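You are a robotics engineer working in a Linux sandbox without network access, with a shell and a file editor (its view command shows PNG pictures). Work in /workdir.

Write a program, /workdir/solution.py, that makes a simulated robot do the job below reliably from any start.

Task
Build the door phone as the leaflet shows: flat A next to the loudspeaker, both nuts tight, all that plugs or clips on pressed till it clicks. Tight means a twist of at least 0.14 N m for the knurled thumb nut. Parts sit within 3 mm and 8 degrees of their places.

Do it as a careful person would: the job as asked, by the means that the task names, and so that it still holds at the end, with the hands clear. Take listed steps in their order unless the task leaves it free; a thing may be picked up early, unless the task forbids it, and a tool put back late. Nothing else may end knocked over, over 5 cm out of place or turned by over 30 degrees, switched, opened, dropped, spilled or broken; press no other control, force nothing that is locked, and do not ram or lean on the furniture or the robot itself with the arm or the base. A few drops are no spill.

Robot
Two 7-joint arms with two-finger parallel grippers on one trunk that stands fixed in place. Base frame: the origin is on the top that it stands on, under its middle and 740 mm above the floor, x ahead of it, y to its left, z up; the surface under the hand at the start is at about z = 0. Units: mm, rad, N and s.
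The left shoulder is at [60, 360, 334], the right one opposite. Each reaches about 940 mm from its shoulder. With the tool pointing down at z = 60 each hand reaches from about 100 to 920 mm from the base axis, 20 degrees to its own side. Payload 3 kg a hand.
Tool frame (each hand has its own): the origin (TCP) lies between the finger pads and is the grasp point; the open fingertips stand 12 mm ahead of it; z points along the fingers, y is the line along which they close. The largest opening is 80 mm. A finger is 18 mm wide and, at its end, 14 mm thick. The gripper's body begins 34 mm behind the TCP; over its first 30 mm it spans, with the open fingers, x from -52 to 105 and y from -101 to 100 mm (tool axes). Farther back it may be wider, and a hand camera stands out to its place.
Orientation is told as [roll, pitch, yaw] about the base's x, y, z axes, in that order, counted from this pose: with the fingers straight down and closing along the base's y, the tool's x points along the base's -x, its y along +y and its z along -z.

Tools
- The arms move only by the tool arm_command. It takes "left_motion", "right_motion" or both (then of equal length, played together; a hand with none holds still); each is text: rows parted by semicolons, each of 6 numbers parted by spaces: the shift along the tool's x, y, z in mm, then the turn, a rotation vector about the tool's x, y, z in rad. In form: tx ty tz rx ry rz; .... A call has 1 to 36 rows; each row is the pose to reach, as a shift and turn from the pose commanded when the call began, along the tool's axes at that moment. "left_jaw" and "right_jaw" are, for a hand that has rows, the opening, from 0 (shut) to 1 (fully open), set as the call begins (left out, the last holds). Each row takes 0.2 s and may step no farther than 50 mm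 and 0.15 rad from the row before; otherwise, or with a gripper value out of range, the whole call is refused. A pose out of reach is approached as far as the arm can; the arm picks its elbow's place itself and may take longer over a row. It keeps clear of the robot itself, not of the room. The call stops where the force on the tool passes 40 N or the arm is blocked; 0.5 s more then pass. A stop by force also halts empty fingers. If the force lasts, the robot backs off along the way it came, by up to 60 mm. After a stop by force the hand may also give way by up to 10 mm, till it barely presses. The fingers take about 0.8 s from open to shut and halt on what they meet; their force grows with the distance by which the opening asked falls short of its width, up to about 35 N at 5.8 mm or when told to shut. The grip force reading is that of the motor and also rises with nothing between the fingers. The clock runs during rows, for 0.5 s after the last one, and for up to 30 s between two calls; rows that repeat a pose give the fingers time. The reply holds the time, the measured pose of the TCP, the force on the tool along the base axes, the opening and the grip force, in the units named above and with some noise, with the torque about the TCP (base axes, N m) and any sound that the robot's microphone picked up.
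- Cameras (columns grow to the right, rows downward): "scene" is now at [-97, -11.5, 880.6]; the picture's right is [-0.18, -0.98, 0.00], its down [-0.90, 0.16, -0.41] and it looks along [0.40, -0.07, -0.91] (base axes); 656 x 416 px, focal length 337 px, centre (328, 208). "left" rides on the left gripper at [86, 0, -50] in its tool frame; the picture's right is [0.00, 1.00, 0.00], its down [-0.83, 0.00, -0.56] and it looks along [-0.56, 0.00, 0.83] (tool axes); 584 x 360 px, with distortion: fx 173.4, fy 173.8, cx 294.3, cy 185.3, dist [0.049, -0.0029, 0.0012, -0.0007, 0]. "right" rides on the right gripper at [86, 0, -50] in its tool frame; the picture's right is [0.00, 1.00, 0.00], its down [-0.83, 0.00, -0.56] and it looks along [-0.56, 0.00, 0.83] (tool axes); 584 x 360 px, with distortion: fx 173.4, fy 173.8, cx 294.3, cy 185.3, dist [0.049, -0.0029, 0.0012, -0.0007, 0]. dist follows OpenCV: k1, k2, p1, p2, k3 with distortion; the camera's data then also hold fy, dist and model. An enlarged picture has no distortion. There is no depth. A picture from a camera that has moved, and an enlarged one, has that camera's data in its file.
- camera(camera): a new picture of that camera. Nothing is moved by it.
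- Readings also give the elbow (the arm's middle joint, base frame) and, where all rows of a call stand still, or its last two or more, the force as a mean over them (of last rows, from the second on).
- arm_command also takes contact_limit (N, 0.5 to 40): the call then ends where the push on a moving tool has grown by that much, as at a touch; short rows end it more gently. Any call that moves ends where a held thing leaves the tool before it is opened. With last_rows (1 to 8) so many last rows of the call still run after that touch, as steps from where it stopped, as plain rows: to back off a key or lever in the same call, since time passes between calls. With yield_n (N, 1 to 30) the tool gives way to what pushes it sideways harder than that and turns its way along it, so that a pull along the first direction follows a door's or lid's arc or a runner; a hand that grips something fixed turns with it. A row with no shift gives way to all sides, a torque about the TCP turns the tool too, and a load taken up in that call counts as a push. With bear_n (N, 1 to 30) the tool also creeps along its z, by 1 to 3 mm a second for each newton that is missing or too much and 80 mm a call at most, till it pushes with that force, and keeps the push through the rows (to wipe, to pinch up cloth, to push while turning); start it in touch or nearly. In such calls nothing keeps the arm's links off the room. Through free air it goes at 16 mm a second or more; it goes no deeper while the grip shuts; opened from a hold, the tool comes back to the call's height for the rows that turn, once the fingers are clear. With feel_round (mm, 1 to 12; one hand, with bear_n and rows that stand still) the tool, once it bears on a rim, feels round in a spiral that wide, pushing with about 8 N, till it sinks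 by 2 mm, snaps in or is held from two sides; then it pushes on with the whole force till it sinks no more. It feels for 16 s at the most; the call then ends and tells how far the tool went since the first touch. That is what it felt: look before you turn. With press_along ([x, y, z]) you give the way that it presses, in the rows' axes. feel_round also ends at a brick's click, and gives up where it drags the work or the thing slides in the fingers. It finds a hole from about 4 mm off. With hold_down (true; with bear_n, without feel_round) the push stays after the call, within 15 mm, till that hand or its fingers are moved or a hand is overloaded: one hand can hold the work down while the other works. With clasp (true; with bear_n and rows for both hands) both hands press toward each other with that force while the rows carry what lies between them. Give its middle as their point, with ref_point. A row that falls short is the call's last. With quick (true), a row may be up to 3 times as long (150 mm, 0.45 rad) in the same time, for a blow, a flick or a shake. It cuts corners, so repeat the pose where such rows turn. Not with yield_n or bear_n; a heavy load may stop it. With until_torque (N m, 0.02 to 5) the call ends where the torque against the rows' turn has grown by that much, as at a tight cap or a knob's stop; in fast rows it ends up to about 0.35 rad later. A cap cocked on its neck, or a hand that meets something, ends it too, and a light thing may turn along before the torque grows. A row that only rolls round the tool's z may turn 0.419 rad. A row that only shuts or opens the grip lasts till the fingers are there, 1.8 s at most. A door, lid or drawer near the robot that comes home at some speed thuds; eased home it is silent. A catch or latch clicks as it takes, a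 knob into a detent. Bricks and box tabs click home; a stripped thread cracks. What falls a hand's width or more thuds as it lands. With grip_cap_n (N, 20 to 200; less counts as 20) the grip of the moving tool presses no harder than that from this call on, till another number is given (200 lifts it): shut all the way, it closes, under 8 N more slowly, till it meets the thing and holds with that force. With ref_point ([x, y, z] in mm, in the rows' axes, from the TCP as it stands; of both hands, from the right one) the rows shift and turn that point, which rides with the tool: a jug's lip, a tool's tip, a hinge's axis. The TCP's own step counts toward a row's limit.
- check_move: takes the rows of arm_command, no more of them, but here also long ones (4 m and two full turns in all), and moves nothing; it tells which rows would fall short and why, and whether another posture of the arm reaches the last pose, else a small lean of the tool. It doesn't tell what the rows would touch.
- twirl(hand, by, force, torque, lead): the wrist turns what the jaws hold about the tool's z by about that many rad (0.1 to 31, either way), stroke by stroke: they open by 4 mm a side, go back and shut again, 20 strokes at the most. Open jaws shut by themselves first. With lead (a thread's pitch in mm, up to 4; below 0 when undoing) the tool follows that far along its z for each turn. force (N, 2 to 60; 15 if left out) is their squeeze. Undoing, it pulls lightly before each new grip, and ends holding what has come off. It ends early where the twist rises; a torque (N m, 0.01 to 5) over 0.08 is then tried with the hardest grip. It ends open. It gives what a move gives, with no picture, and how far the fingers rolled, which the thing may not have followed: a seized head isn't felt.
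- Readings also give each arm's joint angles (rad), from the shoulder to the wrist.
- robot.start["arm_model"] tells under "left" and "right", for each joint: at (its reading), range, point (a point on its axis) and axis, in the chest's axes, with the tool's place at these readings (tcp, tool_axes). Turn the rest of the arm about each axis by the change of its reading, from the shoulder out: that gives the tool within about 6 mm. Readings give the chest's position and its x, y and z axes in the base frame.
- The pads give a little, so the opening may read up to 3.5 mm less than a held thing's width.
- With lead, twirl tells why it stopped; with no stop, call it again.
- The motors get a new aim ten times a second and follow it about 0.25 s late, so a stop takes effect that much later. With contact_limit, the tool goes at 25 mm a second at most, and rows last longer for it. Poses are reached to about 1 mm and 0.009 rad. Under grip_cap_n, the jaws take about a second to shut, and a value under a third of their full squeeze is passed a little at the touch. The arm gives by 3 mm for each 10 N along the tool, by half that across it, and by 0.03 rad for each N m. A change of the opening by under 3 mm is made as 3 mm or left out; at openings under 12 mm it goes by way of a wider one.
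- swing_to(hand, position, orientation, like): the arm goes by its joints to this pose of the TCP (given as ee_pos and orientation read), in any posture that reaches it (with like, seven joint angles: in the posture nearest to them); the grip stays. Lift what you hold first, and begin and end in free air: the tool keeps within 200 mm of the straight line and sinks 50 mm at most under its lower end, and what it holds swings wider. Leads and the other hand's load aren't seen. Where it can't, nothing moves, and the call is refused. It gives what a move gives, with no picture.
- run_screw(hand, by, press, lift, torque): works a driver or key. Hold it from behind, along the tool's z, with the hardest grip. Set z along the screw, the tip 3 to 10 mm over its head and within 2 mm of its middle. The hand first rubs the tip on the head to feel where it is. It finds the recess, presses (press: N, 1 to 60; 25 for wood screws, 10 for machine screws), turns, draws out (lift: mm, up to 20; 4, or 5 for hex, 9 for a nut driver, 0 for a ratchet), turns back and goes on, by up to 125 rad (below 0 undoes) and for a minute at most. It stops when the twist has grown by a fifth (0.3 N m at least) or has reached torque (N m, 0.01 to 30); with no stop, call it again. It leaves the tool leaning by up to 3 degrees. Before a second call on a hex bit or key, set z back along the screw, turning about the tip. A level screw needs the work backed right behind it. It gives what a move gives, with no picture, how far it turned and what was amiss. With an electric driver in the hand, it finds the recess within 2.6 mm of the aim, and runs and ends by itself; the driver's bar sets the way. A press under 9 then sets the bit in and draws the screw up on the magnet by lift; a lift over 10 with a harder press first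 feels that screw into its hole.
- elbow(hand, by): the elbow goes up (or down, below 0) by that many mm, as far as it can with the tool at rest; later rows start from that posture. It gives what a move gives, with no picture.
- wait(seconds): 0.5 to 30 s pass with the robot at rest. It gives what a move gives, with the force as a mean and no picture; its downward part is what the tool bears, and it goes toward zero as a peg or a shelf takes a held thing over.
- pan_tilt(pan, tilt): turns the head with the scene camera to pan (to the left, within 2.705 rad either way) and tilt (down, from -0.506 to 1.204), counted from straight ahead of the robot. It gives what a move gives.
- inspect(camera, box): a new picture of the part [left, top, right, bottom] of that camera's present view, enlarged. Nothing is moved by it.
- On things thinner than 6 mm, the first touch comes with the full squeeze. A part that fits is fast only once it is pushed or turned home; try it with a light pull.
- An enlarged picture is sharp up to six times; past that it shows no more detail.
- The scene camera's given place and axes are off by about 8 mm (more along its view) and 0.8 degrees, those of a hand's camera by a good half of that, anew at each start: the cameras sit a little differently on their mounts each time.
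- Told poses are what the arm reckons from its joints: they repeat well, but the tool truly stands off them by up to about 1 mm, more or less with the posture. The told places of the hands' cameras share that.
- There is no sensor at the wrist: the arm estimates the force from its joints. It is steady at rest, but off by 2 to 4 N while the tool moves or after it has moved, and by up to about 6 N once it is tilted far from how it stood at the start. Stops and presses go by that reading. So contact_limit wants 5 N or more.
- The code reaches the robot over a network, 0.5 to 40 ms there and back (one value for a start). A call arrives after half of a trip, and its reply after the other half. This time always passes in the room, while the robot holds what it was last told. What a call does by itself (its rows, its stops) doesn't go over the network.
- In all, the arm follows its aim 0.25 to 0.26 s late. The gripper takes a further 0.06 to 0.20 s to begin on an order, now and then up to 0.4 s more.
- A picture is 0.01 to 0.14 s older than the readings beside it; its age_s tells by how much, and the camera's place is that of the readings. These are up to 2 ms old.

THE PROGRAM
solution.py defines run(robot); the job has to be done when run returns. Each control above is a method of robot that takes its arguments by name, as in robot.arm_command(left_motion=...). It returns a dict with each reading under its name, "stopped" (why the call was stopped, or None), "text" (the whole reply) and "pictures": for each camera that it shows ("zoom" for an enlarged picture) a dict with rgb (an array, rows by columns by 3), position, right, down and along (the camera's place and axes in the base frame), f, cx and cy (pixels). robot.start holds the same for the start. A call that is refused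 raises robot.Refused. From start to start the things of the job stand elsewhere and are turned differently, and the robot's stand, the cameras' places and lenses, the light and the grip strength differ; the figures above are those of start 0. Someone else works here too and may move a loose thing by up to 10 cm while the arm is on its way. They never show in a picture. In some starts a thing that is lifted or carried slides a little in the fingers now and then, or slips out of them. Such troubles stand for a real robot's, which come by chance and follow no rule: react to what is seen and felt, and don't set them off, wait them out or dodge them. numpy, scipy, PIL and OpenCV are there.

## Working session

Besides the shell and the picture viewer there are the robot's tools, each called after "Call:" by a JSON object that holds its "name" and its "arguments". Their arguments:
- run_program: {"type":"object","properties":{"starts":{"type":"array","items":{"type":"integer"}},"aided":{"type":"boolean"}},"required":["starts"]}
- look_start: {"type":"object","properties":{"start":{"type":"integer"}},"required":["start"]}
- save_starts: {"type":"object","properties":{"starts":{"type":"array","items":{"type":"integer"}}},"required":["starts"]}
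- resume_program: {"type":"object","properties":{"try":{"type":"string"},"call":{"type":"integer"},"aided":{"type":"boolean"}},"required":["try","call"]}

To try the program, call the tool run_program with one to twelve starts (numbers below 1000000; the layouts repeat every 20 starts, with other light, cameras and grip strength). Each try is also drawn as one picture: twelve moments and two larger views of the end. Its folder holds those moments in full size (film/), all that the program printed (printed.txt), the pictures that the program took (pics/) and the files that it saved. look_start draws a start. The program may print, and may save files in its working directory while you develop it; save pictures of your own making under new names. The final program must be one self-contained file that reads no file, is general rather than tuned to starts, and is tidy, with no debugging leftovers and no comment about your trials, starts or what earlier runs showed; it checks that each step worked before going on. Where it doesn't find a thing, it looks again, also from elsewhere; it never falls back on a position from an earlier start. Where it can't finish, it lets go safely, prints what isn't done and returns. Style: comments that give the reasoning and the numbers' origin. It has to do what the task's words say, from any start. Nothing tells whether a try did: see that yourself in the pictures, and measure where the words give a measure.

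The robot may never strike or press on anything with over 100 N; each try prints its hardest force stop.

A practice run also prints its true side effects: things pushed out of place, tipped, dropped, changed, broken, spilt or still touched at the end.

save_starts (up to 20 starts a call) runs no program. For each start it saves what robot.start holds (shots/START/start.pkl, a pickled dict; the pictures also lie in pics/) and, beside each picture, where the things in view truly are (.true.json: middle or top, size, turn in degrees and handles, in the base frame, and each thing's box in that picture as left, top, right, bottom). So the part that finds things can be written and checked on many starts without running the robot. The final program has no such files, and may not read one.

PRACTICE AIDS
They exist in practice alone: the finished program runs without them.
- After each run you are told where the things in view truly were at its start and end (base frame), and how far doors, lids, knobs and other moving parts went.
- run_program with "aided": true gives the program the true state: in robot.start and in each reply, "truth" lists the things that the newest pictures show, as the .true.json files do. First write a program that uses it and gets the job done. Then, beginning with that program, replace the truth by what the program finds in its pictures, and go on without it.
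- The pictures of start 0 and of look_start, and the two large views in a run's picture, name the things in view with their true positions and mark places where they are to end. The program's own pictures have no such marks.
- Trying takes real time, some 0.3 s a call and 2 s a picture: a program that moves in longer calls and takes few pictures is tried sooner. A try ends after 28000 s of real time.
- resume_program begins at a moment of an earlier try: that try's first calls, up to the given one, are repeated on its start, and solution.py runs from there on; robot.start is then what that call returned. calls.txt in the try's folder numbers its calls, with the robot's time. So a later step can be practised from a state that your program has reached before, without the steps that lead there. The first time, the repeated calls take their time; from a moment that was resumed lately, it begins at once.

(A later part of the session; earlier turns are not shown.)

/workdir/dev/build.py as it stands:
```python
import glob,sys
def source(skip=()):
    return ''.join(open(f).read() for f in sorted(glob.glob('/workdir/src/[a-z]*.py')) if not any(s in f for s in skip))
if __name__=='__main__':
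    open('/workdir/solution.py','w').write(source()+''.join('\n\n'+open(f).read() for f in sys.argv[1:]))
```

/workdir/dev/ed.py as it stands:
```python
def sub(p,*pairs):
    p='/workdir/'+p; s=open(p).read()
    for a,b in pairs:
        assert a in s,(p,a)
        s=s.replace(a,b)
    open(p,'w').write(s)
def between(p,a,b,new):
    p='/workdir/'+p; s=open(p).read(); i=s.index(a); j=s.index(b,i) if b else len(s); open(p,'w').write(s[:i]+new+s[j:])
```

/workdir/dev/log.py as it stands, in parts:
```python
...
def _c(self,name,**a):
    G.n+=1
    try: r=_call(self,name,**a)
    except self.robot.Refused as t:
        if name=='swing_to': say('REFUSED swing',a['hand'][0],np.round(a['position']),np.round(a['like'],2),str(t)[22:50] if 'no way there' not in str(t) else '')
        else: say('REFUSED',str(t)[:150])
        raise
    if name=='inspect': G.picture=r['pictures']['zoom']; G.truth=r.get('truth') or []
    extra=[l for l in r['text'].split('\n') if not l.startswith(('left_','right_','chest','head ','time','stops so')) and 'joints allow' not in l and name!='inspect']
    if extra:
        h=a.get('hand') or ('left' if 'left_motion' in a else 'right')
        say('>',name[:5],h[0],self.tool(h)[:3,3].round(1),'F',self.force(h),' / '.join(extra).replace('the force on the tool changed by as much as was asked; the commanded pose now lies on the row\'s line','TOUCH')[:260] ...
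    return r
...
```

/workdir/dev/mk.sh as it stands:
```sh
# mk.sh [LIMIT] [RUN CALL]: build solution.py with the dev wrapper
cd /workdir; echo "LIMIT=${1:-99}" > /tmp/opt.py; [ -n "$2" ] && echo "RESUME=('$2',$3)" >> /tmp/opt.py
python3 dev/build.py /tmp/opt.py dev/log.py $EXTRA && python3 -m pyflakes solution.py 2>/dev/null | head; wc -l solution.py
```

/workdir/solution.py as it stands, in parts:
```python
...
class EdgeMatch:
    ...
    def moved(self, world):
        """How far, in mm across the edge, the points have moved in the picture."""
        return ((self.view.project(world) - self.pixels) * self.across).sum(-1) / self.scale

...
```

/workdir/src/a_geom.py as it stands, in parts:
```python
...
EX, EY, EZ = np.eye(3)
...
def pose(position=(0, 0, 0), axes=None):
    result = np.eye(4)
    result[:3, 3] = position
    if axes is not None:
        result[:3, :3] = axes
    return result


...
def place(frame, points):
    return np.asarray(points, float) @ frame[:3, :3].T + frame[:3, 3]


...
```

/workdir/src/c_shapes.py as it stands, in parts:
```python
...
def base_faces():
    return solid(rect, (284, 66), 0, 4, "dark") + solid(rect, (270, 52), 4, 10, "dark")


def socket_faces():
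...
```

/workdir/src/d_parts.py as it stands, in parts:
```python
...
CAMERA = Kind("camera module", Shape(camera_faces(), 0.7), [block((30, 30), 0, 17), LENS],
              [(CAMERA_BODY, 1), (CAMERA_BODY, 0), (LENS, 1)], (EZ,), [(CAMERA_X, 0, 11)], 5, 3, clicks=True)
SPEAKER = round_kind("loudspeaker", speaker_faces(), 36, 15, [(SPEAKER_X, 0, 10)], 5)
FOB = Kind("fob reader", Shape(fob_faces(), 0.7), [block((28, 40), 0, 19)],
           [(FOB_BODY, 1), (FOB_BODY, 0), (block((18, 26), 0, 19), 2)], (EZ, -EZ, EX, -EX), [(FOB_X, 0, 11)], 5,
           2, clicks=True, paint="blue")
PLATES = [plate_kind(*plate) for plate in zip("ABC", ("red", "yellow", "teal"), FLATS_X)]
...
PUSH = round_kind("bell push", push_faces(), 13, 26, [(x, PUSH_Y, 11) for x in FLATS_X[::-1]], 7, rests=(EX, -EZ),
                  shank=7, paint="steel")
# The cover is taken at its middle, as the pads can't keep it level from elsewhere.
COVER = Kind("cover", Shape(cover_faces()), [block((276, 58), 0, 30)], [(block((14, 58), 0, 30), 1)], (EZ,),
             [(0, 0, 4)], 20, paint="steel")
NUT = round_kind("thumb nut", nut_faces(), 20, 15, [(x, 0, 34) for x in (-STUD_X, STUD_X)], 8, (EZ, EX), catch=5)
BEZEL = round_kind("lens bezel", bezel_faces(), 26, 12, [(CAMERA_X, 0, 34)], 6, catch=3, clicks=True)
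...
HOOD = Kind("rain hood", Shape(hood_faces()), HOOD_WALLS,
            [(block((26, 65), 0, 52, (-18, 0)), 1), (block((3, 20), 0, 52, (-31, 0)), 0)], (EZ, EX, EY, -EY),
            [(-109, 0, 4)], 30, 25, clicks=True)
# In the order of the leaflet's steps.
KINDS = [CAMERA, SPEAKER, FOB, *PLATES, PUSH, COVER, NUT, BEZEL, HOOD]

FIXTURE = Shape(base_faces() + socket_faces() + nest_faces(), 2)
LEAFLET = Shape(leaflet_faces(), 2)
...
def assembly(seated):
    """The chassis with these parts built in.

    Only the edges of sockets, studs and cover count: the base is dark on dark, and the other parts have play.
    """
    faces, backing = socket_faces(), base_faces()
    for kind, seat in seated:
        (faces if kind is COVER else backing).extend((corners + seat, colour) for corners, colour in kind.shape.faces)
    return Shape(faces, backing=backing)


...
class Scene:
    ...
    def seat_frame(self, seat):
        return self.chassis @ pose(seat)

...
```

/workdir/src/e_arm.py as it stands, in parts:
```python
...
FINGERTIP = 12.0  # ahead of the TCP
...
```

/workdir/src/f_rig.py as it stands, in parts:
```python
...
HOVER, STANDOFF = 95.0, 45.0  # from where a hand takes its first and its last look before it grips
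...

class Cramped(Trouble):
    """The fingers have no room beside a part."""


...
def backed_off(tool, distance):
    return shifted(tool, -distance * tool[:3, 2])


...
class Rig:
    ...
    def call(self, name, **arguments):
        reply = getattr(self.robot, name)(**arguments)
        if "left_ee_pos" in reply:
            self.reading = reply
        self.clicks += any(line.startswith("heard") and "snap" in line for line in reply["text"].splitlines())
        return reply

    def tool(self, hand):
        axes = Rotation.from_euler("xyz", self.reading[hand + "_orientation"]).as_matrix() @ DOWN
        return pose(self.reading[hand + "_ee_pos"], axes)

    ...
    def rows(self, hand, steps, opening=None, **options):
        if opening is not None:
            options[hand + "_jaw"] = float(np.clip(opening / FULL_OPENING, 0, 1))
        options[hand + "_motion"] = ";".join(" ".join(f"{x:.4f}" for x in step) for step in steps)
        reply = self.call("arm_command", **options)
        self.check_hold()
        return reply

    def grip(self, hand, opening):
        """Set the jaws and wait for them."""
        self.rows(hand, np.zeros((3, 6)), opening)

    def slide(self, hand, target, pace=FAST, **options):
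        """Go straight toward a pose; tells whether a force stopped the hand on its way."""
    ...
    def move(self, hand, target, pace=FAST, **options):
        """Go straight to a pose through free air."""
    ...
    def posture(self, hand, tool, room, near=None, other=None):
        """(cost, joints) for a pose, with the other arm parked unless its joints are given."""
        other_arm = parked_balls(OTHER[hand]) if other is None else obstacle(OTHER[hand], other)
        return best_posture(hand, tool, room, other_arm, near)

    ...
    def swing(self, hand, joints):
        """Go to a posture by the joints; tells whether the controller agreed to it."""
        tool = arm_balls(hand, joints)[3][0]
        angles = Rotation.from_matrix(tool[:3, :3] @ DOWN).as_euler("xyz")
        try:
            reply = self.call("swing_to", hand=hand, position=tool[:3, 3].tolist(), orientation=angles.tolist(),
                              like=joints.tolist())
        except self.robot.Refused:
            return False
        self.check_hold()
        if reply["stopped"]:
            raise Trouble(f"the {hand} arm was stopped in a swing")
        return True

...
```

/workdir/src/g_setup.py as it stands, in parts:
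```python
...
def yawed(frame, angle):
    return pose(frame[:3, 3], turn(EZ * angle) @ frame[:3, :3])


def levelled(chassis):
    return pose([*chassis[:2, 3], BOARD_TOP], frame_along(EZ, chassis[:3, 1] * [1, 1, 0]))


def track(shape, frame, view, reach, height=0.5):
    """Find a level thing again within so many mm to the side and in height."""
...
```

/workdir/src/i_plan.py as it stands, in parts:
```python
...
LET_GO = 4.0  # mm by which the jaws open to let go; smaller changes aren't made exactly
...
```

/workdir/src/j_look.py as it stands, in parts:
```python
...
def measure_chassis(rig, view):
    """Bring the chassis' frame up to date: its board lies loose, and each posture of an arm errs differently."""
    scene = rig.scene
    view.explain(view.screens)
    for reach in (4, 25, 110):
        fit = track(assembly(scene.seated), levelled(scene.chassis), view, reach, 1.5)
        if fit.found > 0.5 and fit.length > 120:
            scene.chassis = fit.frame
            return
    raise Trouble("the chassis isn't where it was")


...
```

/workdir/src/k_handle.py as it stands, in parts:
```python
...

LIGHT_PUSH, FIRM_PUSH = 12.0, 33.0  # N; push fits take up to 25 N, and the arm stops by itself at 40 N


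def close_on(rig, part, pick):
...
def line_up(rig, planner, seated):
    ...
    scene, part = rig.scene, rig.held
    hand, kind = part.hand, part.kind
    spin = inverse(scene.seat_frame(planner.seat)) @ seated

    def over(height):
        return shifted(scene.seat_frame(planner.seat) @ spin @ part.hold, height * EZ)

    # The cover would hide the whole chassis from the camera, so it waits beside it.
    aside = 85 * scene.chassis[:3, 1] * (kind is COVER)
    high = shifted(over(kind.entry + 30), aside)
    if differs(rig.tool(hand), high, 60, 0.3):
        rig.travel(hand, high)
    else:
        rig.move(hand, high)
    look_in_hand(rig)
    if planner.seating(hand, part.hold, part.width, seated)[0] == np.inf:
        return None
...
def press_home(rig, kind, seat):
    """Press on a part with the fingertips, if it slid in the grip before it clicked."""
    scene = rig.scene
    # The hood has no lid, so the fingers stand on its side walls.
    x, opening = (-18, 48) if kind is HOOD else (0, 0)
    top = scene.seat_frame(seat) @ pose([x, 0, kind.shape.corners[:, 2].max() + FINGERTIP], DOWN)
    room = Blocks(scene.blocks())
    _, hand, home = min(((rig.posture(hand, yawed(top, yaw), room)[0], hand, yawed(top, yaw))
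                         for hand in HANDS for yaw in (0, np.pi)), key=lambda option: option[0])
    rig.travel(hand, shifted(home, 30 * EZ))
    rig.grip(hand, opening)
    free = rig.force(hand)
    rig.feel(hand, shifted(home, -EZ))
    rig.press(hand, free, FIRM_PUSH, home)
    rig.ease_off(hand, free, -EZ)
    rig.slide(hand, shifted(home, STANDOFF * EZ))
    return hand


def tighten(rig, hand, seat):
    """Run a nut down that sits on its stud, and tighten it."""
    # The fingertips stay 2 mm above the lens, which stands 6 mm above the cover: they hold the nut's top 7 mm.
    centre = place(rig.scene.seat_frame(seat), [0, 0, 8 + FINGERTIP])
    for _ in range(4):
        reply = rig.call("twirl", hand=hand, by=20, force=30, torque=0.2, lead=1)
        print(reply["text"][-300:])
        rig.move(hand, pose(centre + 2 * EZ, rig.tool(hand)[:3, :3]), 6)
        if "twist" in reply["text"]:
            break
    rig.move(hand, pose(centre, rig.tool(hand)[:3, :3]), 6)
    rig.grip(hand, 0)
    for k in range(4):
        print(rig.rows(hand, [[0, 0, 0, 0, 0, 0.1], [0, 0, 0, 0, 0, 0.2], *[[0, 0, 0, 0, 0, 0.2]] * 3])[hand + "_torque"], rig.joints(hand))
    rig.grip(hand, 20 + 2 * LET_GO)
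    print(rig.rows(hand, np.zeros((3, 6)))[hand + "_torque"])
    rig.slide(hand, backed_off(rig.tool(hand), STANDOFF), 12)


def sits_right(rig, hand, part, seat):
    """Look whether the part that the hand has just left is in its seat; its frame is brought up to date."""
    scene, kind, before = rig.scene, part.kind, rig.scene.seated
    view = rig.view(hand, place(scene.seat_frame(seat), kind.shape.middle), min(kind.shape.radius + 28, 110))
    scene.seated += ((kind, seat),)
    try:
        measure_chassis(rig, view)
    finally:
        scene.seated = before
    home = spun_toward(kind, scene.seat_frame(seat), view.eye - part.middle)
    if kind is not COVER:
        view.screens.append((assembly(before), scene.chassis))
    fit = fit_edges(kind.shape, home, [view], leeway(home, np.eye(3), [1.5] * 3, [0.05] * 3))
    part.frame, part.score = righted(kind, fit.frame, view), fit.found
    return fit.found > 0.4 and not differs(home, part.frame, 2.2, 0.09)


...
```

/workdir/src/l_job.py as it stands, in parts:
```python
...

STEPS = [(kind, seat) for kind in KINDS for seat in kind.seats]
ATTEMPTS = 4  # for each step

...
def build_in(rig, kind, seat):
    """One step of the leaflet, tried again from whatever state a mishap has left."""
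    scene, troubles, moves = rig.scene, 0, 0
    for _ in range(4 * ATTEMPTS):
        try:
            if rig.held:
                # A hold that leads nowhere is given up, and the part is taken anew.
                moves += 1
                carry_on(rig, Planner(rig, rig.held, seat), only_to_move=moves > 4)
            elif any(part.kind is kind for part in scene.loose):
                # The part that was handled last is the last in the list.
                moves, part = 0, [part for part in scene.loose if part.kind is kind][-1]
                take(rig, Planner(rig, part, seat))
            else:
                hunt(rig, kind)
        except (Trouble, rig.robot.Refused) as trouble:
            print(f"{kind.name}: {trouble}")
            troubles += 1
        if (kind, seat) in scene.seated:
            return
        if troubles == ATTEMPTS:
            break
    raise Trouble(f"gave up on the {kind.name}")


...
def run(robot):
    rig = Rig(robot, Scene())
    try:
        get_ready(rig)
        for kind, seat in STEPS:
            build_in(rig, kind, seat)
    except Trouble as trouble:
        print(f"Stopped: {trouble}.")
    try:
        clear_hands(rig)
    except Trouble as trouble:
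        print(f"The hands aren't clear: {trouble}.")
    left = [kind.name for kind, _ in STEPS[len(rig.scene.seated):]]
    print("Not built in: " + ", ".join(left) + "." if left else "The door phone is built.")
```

View /workdir/v/a.png

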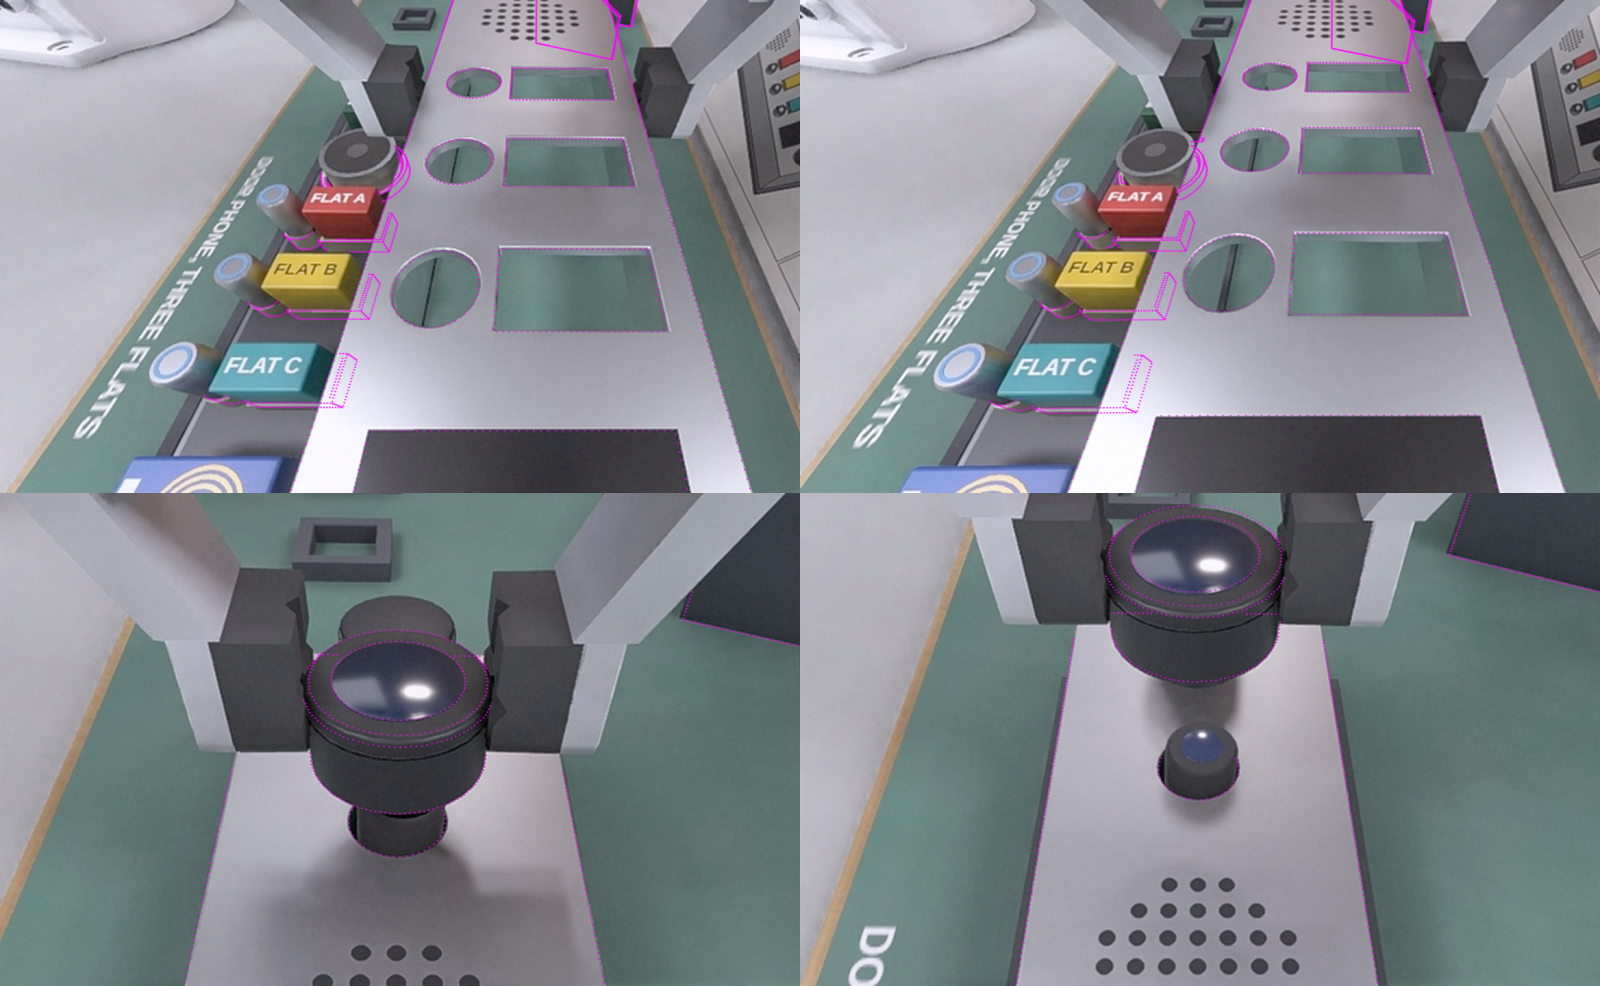

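```bash
cd /workdir; cat src/b_fit.py
```

```text
# ---------------------------------------------------------------------------
# Pictures, and fitting a shape's edges to them
# ---------------------------------------------------------------------------


# Each paint's RGB at a middling exposure, and how dim or bright it gets in shade or glare.
PAINTS = {"dark": ((48, 50, 54), 0, 85), "grey": ((86, 84, 86), 55, 140), "steel": ((150, 150, 154), 55, 255),
          "white": ((205, 205, 208), 110, 255), "cream": ((165, 158, 138), 80, 240), "glass": ((46, 57, 92), 30, 130),
          "red": ((181, 68, 64), 35, 210), "yellow": ((206, 170, 50), 45, 210), "teal": ((61, 155, 167), 40, 200),
          "blue": ((72, 94, 160), 35, 180), "green": ((67, 96, 85), 25, 140)}
UNKNOWN = "unknown"  # the paint of holes and mirroring faces, which show whatever is there
PAINT_NUMBER = {name: number for number, name in enumerate(PAINTS)}
EDGE_WAYS = 8
MARGIN = 100  # blank pixels round the maps, for stencils that reach beyond the picture


def chroma(rgb):
    """Colour ratios that stay the same in light and shade."""
    levels = np.log(np.asarray(rgb, np.float32) + 15)
    return levels[..., 0] - levels[..., 1], levels[..., 2] - levels[..., 1]


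def likeness(rgb, paint):
    """From 0 to 1: how well each pixel passes for that paint."""
    typical, dimmest, brightest = PAINTS[paint]
    (a, b), (want_a, want_b) = chroma(rgb), chroma(typical)
    size = np.hypot(want_a, want_b)
    # Glare and deep shade wash a colour out, to about half of its strength.
    strength = np.clip((a * want_a + b * want_b) / max(size ** 2, 1e-4), 0.55, 1.35)
    miss = ((a - strength * want_a) ** 2 + (b - strength * want_b) ** 2) / (0.1 + 0.08 * size) ** 2
    level = rgb.mean(-1)
    return np.exp(-0.5 * (miss + ((level - np.clip(level, dimmest, brightest)) / 12) ** 2))


def faint(one, other):
    """Is an edge between these paints ("" for the surroundings) likely to be faint?"""
    return (one == other) | (np.isin(one, ("", UNKNOWN)) & np.isin(other, ("", UNKNOWN)))


def edge_maps(rgb):
    """From 0 to 1, for each of eight directions: is there a step across it near this pixel?"""
    levels = cv2.GaussianBlur(np.log(rgb + 30), (0, 0), 0.8)
    dx, dy = (cv2.Sobel(levels, -1, *order, scale=1 / 8) for order in ((1, 0), (0, 1)))
    xx, xy, yy = (dx * dx).sum(2), (dx * dy).sum(2), (dy * dy).sum(2)
    # Grain and soft shadows stay under 0.03 a pixel; a part's outline has 0.12 and more.
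    strength = np.clip((np.sqrt(xx + yy) - 0.03) / 0.1, 0, 1)
    maps = []
    for angle in np.arange(EDGE_WAYS) * 2 * np.pi / EDGE_WAYS:
        aligned = ((xx - yy) * np.cos(angle) + 2 * xy * np.sin(angle)) / (xx + yy + 1e-9)
        maps.append(cv2.blur((strength * np.maximum(aligned, 0) ** 2).astype(np.float32), (3, 3)))
    return maps


class View:
    """A picture with its camera's frame (x right, y down, z along the view)."""

    def __init__(self, picture, frame):
        self.rgb = np.ascontiguousarray(picture["rgb"]).astype(np.float32)
        self.frame = frame
        self.focal = np.array([picture["f"], picture.get("fy", picture["f"])])
        # The told centre counts from the picture's edge, arrays from the first pixel's middle.
        self.centre = np.array([picture["cx"], picture["cy"]]) - 0.5
        self.bend = picture.get("dist", (0, 0))[:2]
        self.size = np.array(self.rgb.shape[1::-1])
        self.screens = []  # (shape, frame) of things that may stand in the way
        self.forget_cues()
        self.explain([])

    @property
    def eye(self):
        return self.frame[:3, 3]

    def project(self, points):
        local = (points - self.eye) @ self.frame[:3, :3]
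        flat = local[..., :2] / np.maximum(local[..., 2:], 1.0)
        spread = np.minimum((flat ** 2).sum(-1, keepdims=True), 8.0)
        return self.centre + self.focal * flat * (1 + spread * (self.bend[0] + spread * self.bend[1]))

    def inside(self, pixels, margin=0):
        return ((pixels >= margin) & (pixels <= self.size - 1 - margin)).all(-1)

    def scale(self, point):
        """Pixels a millimetre at that point."""
        return self.focal[0] / max((point - self.eye) @ self.frame[:3, 2], 1.0)

    def sample(self, pixels):
        pixels = pixels.astype(np.float32)
        return cv2.remap(self.rgb, pixels[..., 0], pixels[..., 1], cv2.INTER_LINEAR,
                         borderMode=cv2.BORDER_REPLICATE)

    def cues(self, point, cell):
        """Maps of edges and paints, with pixels of about cell mm at that point; and their scale."""
        shrink = 1 / max(1, round(self.scale(point) * cell))
        if shrink not in self.all_cues:
            rgb = cv2.resize(self.rgb, None, fx=shrink, fy=shrink, interpolation=cv2.INTER_AREA)
            smooth = cv2.GaussianBlur(rgb, (0, 0), 0.7)
            self.all_cues[shrink] = np.float32(edge_maps(rgb) + [likeness(smooth, paint) for paint in PAINTS])
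        if shrink not in self.open_cues:
            maps = self.all_cues[shrink]
            maps = maps * cv2.resize(self.unexplained, maps.shape[:0:-1], interpolation=cv2.INTER_AREA)
            self.open_cues[shrink] = np.pad(maps, ((0, 0), (MARGIN, MARGIN), (MARGIN, MARGIN)))
        return self.open_cues[shrink], shrink

    def forget_cues(self):
        self.all_cues, self.open_cues = {}, {}

    def explain(self, things):
        """Blank out these (shape, frame) and no others, so that a search doesn't take them for something else."""
        covered = np.zeros(self.rgb.shape[:2], np.uint8)
        for shape, frame in things:
            triangles = place(frame, shape.triangles)
            ahead = ((triangles - self.eye) @ self.frame[:3, 2] > 10).all(1)
            for corners in np.round(self.project(triangles[ahead])).astype(np.int32):
                cv2.fillConvexPoly(covered, corners, 1)
        self.unexplained = 1 - np.float32(cv2.dilate(covered, np.ones((5, 5))))
        self.open_cues = {}

    def clear(self, points):
        """Which of these points no screen hides."""
        shown = np.ones(len(points), bool)
        for shape, frame in self.screens:
            back = inverse(frame)
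            shown &= ~shape.hides(place(back, self.eye), place(back, points))
        return shown


def mosaic(views, centre, reach, scale=1.7):
    """Pictures from one standpoint, joined into one that looks straight down on centre +- reach (x, y)."""
    eye, size = views[0].eye, np.round(2 * scale * np.array(reach)).astype(int)
    corner = centre[:2] + np.array(reach) * [-1, 1]
    column, row = np.meshgrid(*(np.arange(count) + 0.5 for count in size))
    ground = np.stack([corner[0] + column / scale, corner[1] - row / scale, 0 * row], -1)
    total, weights = 0, 0
    for view in views:
        pixels = view.project(ground)
        # Each picture fades out toward its border, so that no seam shows; sharper ones count more.
        room = np.minimum(pixels, view.size - 1 - pixels).min(-1, keepdims=True)
        weight = np.exp(np.clip(room, -150, 25) / 4) * view.focal[0] ** 6
        total, weights = total + weight * view.sample(pixels), weights + weight
    cx, cy = scale * (eye[:2] - corner) * [1, -1]
    joined = View({"rgb": total / weights, "f": scale * eye[2], "cx": cx, "cy": cy}, pose(eye, np.diag([1.0, -1, -1])))
    joined.screens = views[0].screens
    return joined


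class EdgeMatch:
    """For each visible edge point of a shape, the steps in the picture across that edge."""

    CHOICES = 3

    def __init__(self, shape, frame, view, reach):
        self.view = view
        eye = place(inverse(frame), view.eye)
        index = shape.visible_edges(eye, view.inside(view.project(place(frame, shape.points)), 3))
        self.index = index = index[view.clear(place(frame, shape.points[index]))]
        if not len(index):
            return
        self.points = shape.apparent(index, eye)
        world = place(frame, self.points)
        self.scale = view.scale(world.mean(0))
        self.pixels = view.project(world)
        along = view.project(place(frame, self.points + shape.tangents[index])) - self.pixels
        self.weights = shape.weights[index] * np.minimum(np.linalg.norm(along, axis=1) / self.scale, 1)
        along = unit(along)
        self.across = along[:, ::-1] * [1, -1]

        # Between two paints the step has a known direction; within one paint it is only shading.
        aside = unit(np.cross(shape.tangents[index], self.points - eye)) * 0.25
        sides = [shape.colours_seen(eye, shape.points[index] + way * aside) for way in (-1, 1)]
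        paints = [np.array([PAINTS[colour][0] if colour not in ("", "steel", UNKNOWN) else (np.nan,) * 3
                            for colour in side]) for side in sides]
        expected = unit(np.nan_to_num((paints[1] - paints[0]) / (paints[1] + paints[0] + 60)))
        self.weights = self.weights * np.where(faint(*sides), 0.3, 1)

        span = int(reach * self.scale) + 3
        offsets = np.arange(-span, span + 1)
        line = self.pixels[:, None] + offsets[:, None] * self.across[:, None]
        # Averaging along the edge takes out the grain.
        gap = np.clip(self.scale / 4, 0.7, 2.0)
        profile = sum(view.sample(line + k * gap * along[:, None]) for k in (-2, -1, 0, 1, 2)) / 5
        change = profile[:, 2:] - profile[:, :-2]
        slope = np.linalg.norm(change, axis=2)
        slope *= np.einsum("nkc,nc->nk", change, expected) >= 0
        before, here, after = slope[:, :-2], slope[:, 1:-1], slope[:, 2:]
        # Steps count against the local brightness, as dark parts have faint edges.
        peaks = ((here >= before) & (here > after)) * here / (profile[:, 2:-2].mean(2) + 30)
        best = np.argsort(-peaks, axis=1)[:, :self.CHOICES]
        before, here, after, peaks = (np.take_along_axis(x, best, 1) for x in (before, here, after, peaks))
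        fine = 0.5 * (before - after) / np.minimum(before - 2 * here + after, -1e-9)
        self.offsets = offsets[2:-2][best] + np.clip(fine, -0.5, 0.5)
        # Grain gives steps up to about 0.05; from 0.25 on an edge is beyond doubt.
        self.strengths = np.clip((peaks - 0.05) / 0.2, 0, 1)

    def moved(self, world):
        """How far, in mm across the edge, the points have moved in the picture."""
        return ((self.view.project(world) - self.pixels) * self.across).sum(-1) / self.scale

    def misses(self, world, tolerance):
        """Distance in mm from each point to its likeliest step, and the trust in that."""
        tolerance = max(tolerance, 0.7 / self.scale)
        miss = self.offsets / self.scale - self.moved(world)[:, None]
        trust = self.strengths / (1 + (miss / tolerance) ** 2) ** 2
        rows, best = np.arange(len(miss)), trust.argmax(1)
        return miss[rows, best], trust[rows, best] * self.weights


@dataclass
class Fit:
    """A fitted frame, the share of the visible edges that was found, their length, and what they tell."""

    frame: np.ndarray
    found: float
    length: float
    information: np.ndarray


def fit_edges(shape, frame, views, slack, reaches=(2.5, 1.2, 0.7)):
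    """Move the frame till the shape's edges lie on the pictures' edges.

    slack is a 6 x 6 information matrix that holds the frame near its first value.
    """
    first = frame
    probes = np.diag([0.05] * 3 + [0.002] * 3)
    for reach in reaches:
        matches = [EdgeMatch(shape, frame, view, reach) for view in views]
        matches = [match for match in matches if len(match.index) > 5]
        if not matches:
            return Fit(first, 0.0, 0.0, np.zeros((6, 6)))
        slopes = [np.stack([m.moved(place(nudged(frame, probe), m.points)) / probe.sum()
                            for probe in probes], 1) for m in matches]
        for tolerance in reach * np.array([0.8, 0.6, 0.45, 0.35]):
            gained, pull = np.zeros((6, 6)), slack @ step_between(frame, first)
            for match, slope in zip(matches, slopes):
                miss, trust = match.misses(place(frame, match.points), tolerance)
                # Neighbouring points err alike, so each counts as good to 0.3 mm or 2 px only.
                weighted = slope.T * trust / max(0.3, 2 / match.scale) ** 2
                gained += weighted @ slope
                pull += weighted @ miss
            frame = nudged(frame, np.linalg.solve(gained + slack, pull))
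    found = sum(m.misses(place(frame, m.points), max(0.6, 1.6 / m.scale))[1].sum() for m in matches)
    weight = sum(m.weights.sum() for m in matches)
    return Fit(frame, found / weight, weight * shape.spacing / len(matches), gained)


def leeway(frame, axes, shifts, turns):
    """Information matrix for expected errors (mm, rad) along the given axes."""
    local = np.kron(np.eye(2), frame[:3, :3].T @ axes)
    return local @ np.diag(1 / np.r_[shifts, turns] ** 2) @ local.T


# ---------------------------------------------------------------------------
# Searching a picture for a shape
# ---------------------------------------------------------------------------


def spread_directions(count):
    height = 1 - (2 * np.arange(count) + 1) / count
    angle = np.arange(count) * np.pi * (3 - np.sqrt(5))
    return np.c_[np.sqrt(1 - height ** 2) * np.cos(angle), np.sqrt(1 - height ** 2) * np.sin(angle), height]


SIGHT_LINES = spread_directions(400)  # 10 degrees apart
EDGE_MARKS, FACE_MARKS, RIM_MARKS = 64, 48, 24


def picked(weights, count):
    """So many indices, spread evenly over the weights."""
    total = np.cumsum(weights)
    return np.searchsorted(total, (np.arange(count) + 0.5) / count * total[-1])


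@functools.lru_cache(maxsize=None)
def stencil(shape, sight_line):
    """What to expect of a shape from that side.

    Returns marks on its edges, on its faces and just outside its outline; the
    edges' tangents; and the paint that a face has and its surroundings lack.
    """
    toward = SIGHT_LINES[sight_line]
    eye = shape.middle + toward * max(300, 3 * shape.radius)
    index = shape.visible_edges(eye)
    points, tangents = shape.points[index], shape.tangents[index]
    aside = np.cross(tangents, unit(eye - points))
    length, aside = shape.weights[index] * np.linalg.norm(aside, axis=1), unit(aside)
    left, right = (shape.colours_seen(eye, points + way * 0.25 * aside) for way in (-1, 1))
    edges = picked(length * np.where(faint(left, right), 0.2, 1), EDGE_MARKS)
    rim = picked(length * (left != right) * np.where((left == "") | (right == ""), 1, 0.01), RIM_MARKS)
    outside = points[rim] + aside[rim] * np.where(left[rim] == "", -2.5, 2.5)[:, None]

    axes = frame_along(toward, EY)
    flat = (shape.corners - shape.middle) @ axes
    grid = np.stack(np.meshgrid(*np.linspace(flat.min(0), flat.max(0), 36).T[:2], 0), -1).reshape(-1, 3)
    rays = shape.middle + grid @ axes.T - eye
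    share, face = shape.hits(eye, eye + rays)
    hit = np.isfinite(share) & (shape.colours[face] != UNKNOWN)
    surface, paints = eye + rays[hit] * share[hit, None], shape.colours[face[hit]]
    # A small patch of its own paint tells more than its area would suggest.
    _, group, area = np.unique(paints, return_inverse=True, return_counts=True)
    order = np.argsort(group, kind="stable")
    faces = order[picked(area[group[order]] ** -0.5, FACE_MARKS)]
    paints = np.r_[paints[faces], np.where(left == "", right, left)[rim]]
    return (np.vstack([shape.apparent(index[edges], eye), surface[faces], outside]), tangents[edges],
            np.array([PAINT_NUMBER.get(paint, PAINT_NUMBER["steel"]) for paint in paints]))


def stencil_scores(shape, view, frames, shifts, cell):
    """How well the picture bears out each frame (rows) after each shift (columns), up to 1."""
    axes, origins = frames[:, :3, :3], frames[:, None, :3, 3]
    middle = (axes @ shape.middle).mean(0) + origins.mean((0, 1))
    lines = ((view.eye - middle) @ axes @ SIGHT_LINES.T).argmax(1)
    marks, tangents, paints = (np.array(x) for x in zip(*(stencil(shape, line) for line in lines)))
    marks = marks @ np.swapaxes(axes, 1, 2) + origins
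    pixels = view.project(marks)
    along = view.project(marks[:, :EDGE_MARKS] + tangents @ np.swapaxes(axes, 1, 2)) - pixels[:, :EDGE_MARKS]
    ways = np.round(np.arctan2(-along[..., 0], along[..., 1]) / np.pi * EDGE_WAYS).astype(int) % EDGE_WAYS

    maps, shrink = view.cues(middle, cell)
    _, height, width = maps.shape
    cells = np.round((pixels + 0.5) * shrink - 0.5).astype(int) + MARGIN
    cells = np.clip(cells, MARGIN // 2, np.array([width, height]) - 1 - MARGIN // 2)
    steps = np.round((view.project(middle + shifts) - view.project(middle)) * shrink).astype(int)
    steps = np.clip(steps, -MARGIN // 2, MARGIN // 2) @ [1, width]
    places = np.c_[ways, EDGE_WAYS + paints] * height * width + cells @ [1, width]
    weights = np.repeat([0.5 / EDGE_MARKS, 0.5 / FACE_MARKS, -0.25 / RIM_MARKS], [EDGE_MARKS, FACE_MARKS, RIM_MARKS])
    scores = np.zeros((len(frames), len(shifts)), np.float32)
    for column, weight in zip(places.T, np.float32(weights)):
        scores += weight * maps.ravel().take(column[:, None] + steps)
    return scores


def grid_shifts(reach, step, axes=np.eye(3)):
    """A square of shifts in the plane of the first two axes."""
    ticks = np.arange(-(reach // step), reach // step + 1) * step
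    return np.array(list(itertools.product(ticks, ticks, [0]))) @ axes.T


def best_placings(shape, view, frames, shifts, count, cell=0.65):
    """The likeliest few of these frames, each with its best shift, as (score, frame)."""
    frames = np.array(frames)
    scores = stencil_scores(shape, view, frames, shifts, cell)
    order = np.argsort(-scores.max(1))[:count]
    return [(scores[k].max(), shifted(frames[k], shifts[scores[k].argmax()])) for k in order]
```

```bash
cd /workdir/dev; cat ed.py; cat > /tmp/e1.py <<'EOF'
from ed import *
sub('src/d_parts.py',
 ('''                  shank=7, paint="steel")''','''                  shank=7, catch=1.5, clicks=True, paint="steel")'''),
 ('''    Only the edges of sockets, studs and cover count: the base is dark on dark, and the other parts have play.
    """
    faces, backing = socket_faces(), base_faces()
    for kind, seat in seated:
        (faces if kind is COVER else backing).extend((corners + seat, colour) for corners, colour in kind.shape.faces)
''','''    The base's edges don't count, as it is dark on dark. Nor do those of the small parts, which have
    play, except when the cover is next: then they hide the sockets, and the cover has to pass over them.
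    """
    faces, backing = socket_faces(), base_faces()
    cover_is_next = STEPS[len(seated):][:1] == [(COVER, COVER.seats[0])]
    for kind, seat in seated:
        counted = faces if kind is COVER or cover_is_next else backing
        counted.extend((corners + seat, colour) for corners, colour in kind.shape.faces)
'''),
 ('''KINDS = [CAMERA, SPEAKER, FOB, *PLATES, PUSH, COVER, NUT, BEZEL, HOOD]
''','''KINDS = [CAMERA, SPEAKER, FOB, *PLATES, PUSH, COVER, NUT, BEZEL, HOOD]
STEPS = [(kind, seat) for kind in KINDS for seat in kind.seats]
'''))
sub('src/l_job.py',('''STEPS = [(kind, seat) for kind in KINDS for seat in kind.seats]
ATTEMPTS = 4 ''','''ATTEMPTS = 6 '''),('except (Trouble, rig.robot.Refused) as trouble','except Trouble as trouble'))
sub('src/j_look.py',('''    for reach in (4, 25, 110):
        fit = track(assembly(scene.seated), levelled(scene.chassis), view, reach, 1.5)
        if fit.found > 0.5 and fit.length > 120:''','''    # The wider the search, the more millimetres of edge it takes to rule out a chance match.
    for reach, least in ((4, 50), (25, 120), (110, 200)):
        fit = track(assembly(scene.seated), levelled(scene.chassis), view, reach, 1.5)
        if fit.found > 0.5 and fit.length > least:'''))
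sub('src/f_rig.py',('''        reply = getattr(self.robot, name)(**arguments)
''','''        try:
            reply = getattr(self.robot, name)(**arguments)
        except self.robot.Refused as refusal:
            raise Refused(f"the robot refused: {refusal}") from None
'''),('''        except self.robot.Refused:
            return False''','''        except Refused:
            return False'''),
('''class Cramped(Trouble):''','''class Refused(Trouble):
    """The robot turned a call down, and nothing moved."""


class Cramped(Trouble):'''))
sub('dev/log.py',('except self.robot.Refused as t','except Refused as t'),("str(t)[22:50]","str(t)[41:70]"))
sub('src/k_handle.py',('aside = 85 *','aside = 100 *'),
('''    # The hood has no lid, so the fingers stand on its side walls.
    x, opening = (-18, 48) if kind is HOOD else (0, 0)
''','''    # The hood has no lid, so the fingers stand on its side walls. Else they stand in line with the phone, clear of the plates.
    x, opening, yaw = (-18, 48, 0) if kind is HOOD else (0, 0, np.pi / 2)
'''),
('''    _, hand, home = min(((rig.posture(hand, yawed(top, yaw), room)[0], hand, yawed(top, yaw))
                         for hand in HANDS for yaw in (0, np.pi)), key=lambda option: option[0])
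''','''    hand, home = min(itertools.product(HANDS, (yawed(top, yaw), yawed(top, yaw - np.pi))),
                     key=lambda option: rig.posture(*option, room)[0])
'''))
between('src/k_handle.py','def tighten(','def sits_right(','''def tighten(rig, hand, seat):
    """Run down a nut that stands on its stud, and tighten it; tells whether it came up firm."""
    # The fingertips stay 2 mm above the lens, which stands 6 mm above the cover: they hold the nut's top 7 mm.
    centre = place(rig.scene.seat_frame(seat), [0, 0, 8 + FINGERTIP])
    firm = 0
    # The thread has a pitch of 1 mm and takes five or six turns. The twist is only estimated, so it has to rise twice running.
    for _ in range(8):
        reply = rig.call("twirl", hand=hand, by=3 if firm else 20, force=30, torque=NUT_TWIST, lead=1)
        firm = firm + 1 if "the twist" in reply["text"] else 0
        rig.move(hand, pose(centre + 2 * EZ, rig.tool(hand)[:3, :3]), 6)
        if firm == 2:
            break
    # Last, a turn with the hardest grip: the pads slip on the knurl at about 0.22 N m, which spares the thread.
    rig.move(hand, pose(centre, rig.tool(hand)[:3, :3]), 6)
    rig.grip(hand, 0)
    rig.rows(hand, [[0, 0, 0, 0, 0, angle] for angle in (0.1, 0.2, 0.3, 0.4, 0.5, 0.5)])
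    rig.grip(hand, NUT.shape.corners[:, 0].max() * 2 + 2 * LET_GO)
    rig.slide(hand, backed_off(rig.tool(hand), STANDOFF), 12)
    return firm > 0


''')
sub('src/k_handle.py',('''LIGHT_PUSH, FIRM_PUSH = 12.0, 33.0  # N; push fits take up to 25 N, and the arm stops by itself at 40 N
''','''LIGHT_PUSH, FIRM_PUSH = 12.0, 33.0  # N; push fits take up to 25 N, and the arm stops by itself at 40 N
NUT_TWIST = 0.2  # N m; the 0.14 asked for, and what the wrist's estimate may be off by
'''))
EOF
python3 /tmp/e1.py 2>&1 || (cp /tmp/e1.py ./e1.py; python3 e1.py; rm e1.py)
```

```text
def sub(p,*pairs):
    p='/workdir/'+p; s=open(p).read()
    for a,b in pairs:
        assert a in s,(p,a)
        s=s.replace(a,b)
    open(p,'w').write(s)
def between(p,a,b,new):
    p='/workdir/'+p; s=open(p).read(); i=s.index(a); j=s.index(b,i) if b else len(s); open(p,'w').write(s[:i]+new+s[j:])
Traceback (most recent call last):
  File "/tmp/e1.py", line 1, in <module>
    from ed import *
ModuleNotFoundError: No module named 'ed'
```

```bash
cd /workdir/dev; cat > e.sh <<'EOF'
# e.sh: run the python edit script on stdin with ed's helpers
cd /workdir/dev; (echo "from ed import *"; cat) | PYTHONPATH=/workdir/dev python3 -
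EOF
bash e.sh <<'EOF'
sub('src/k_handle.py',('''    return firm > 0
''',''),("and tighten it; tells whether it came up firm.","and tighten it."))
EOF
cd ..; bash dev/mk.sh 99
```

```text
2493 solution.py
```

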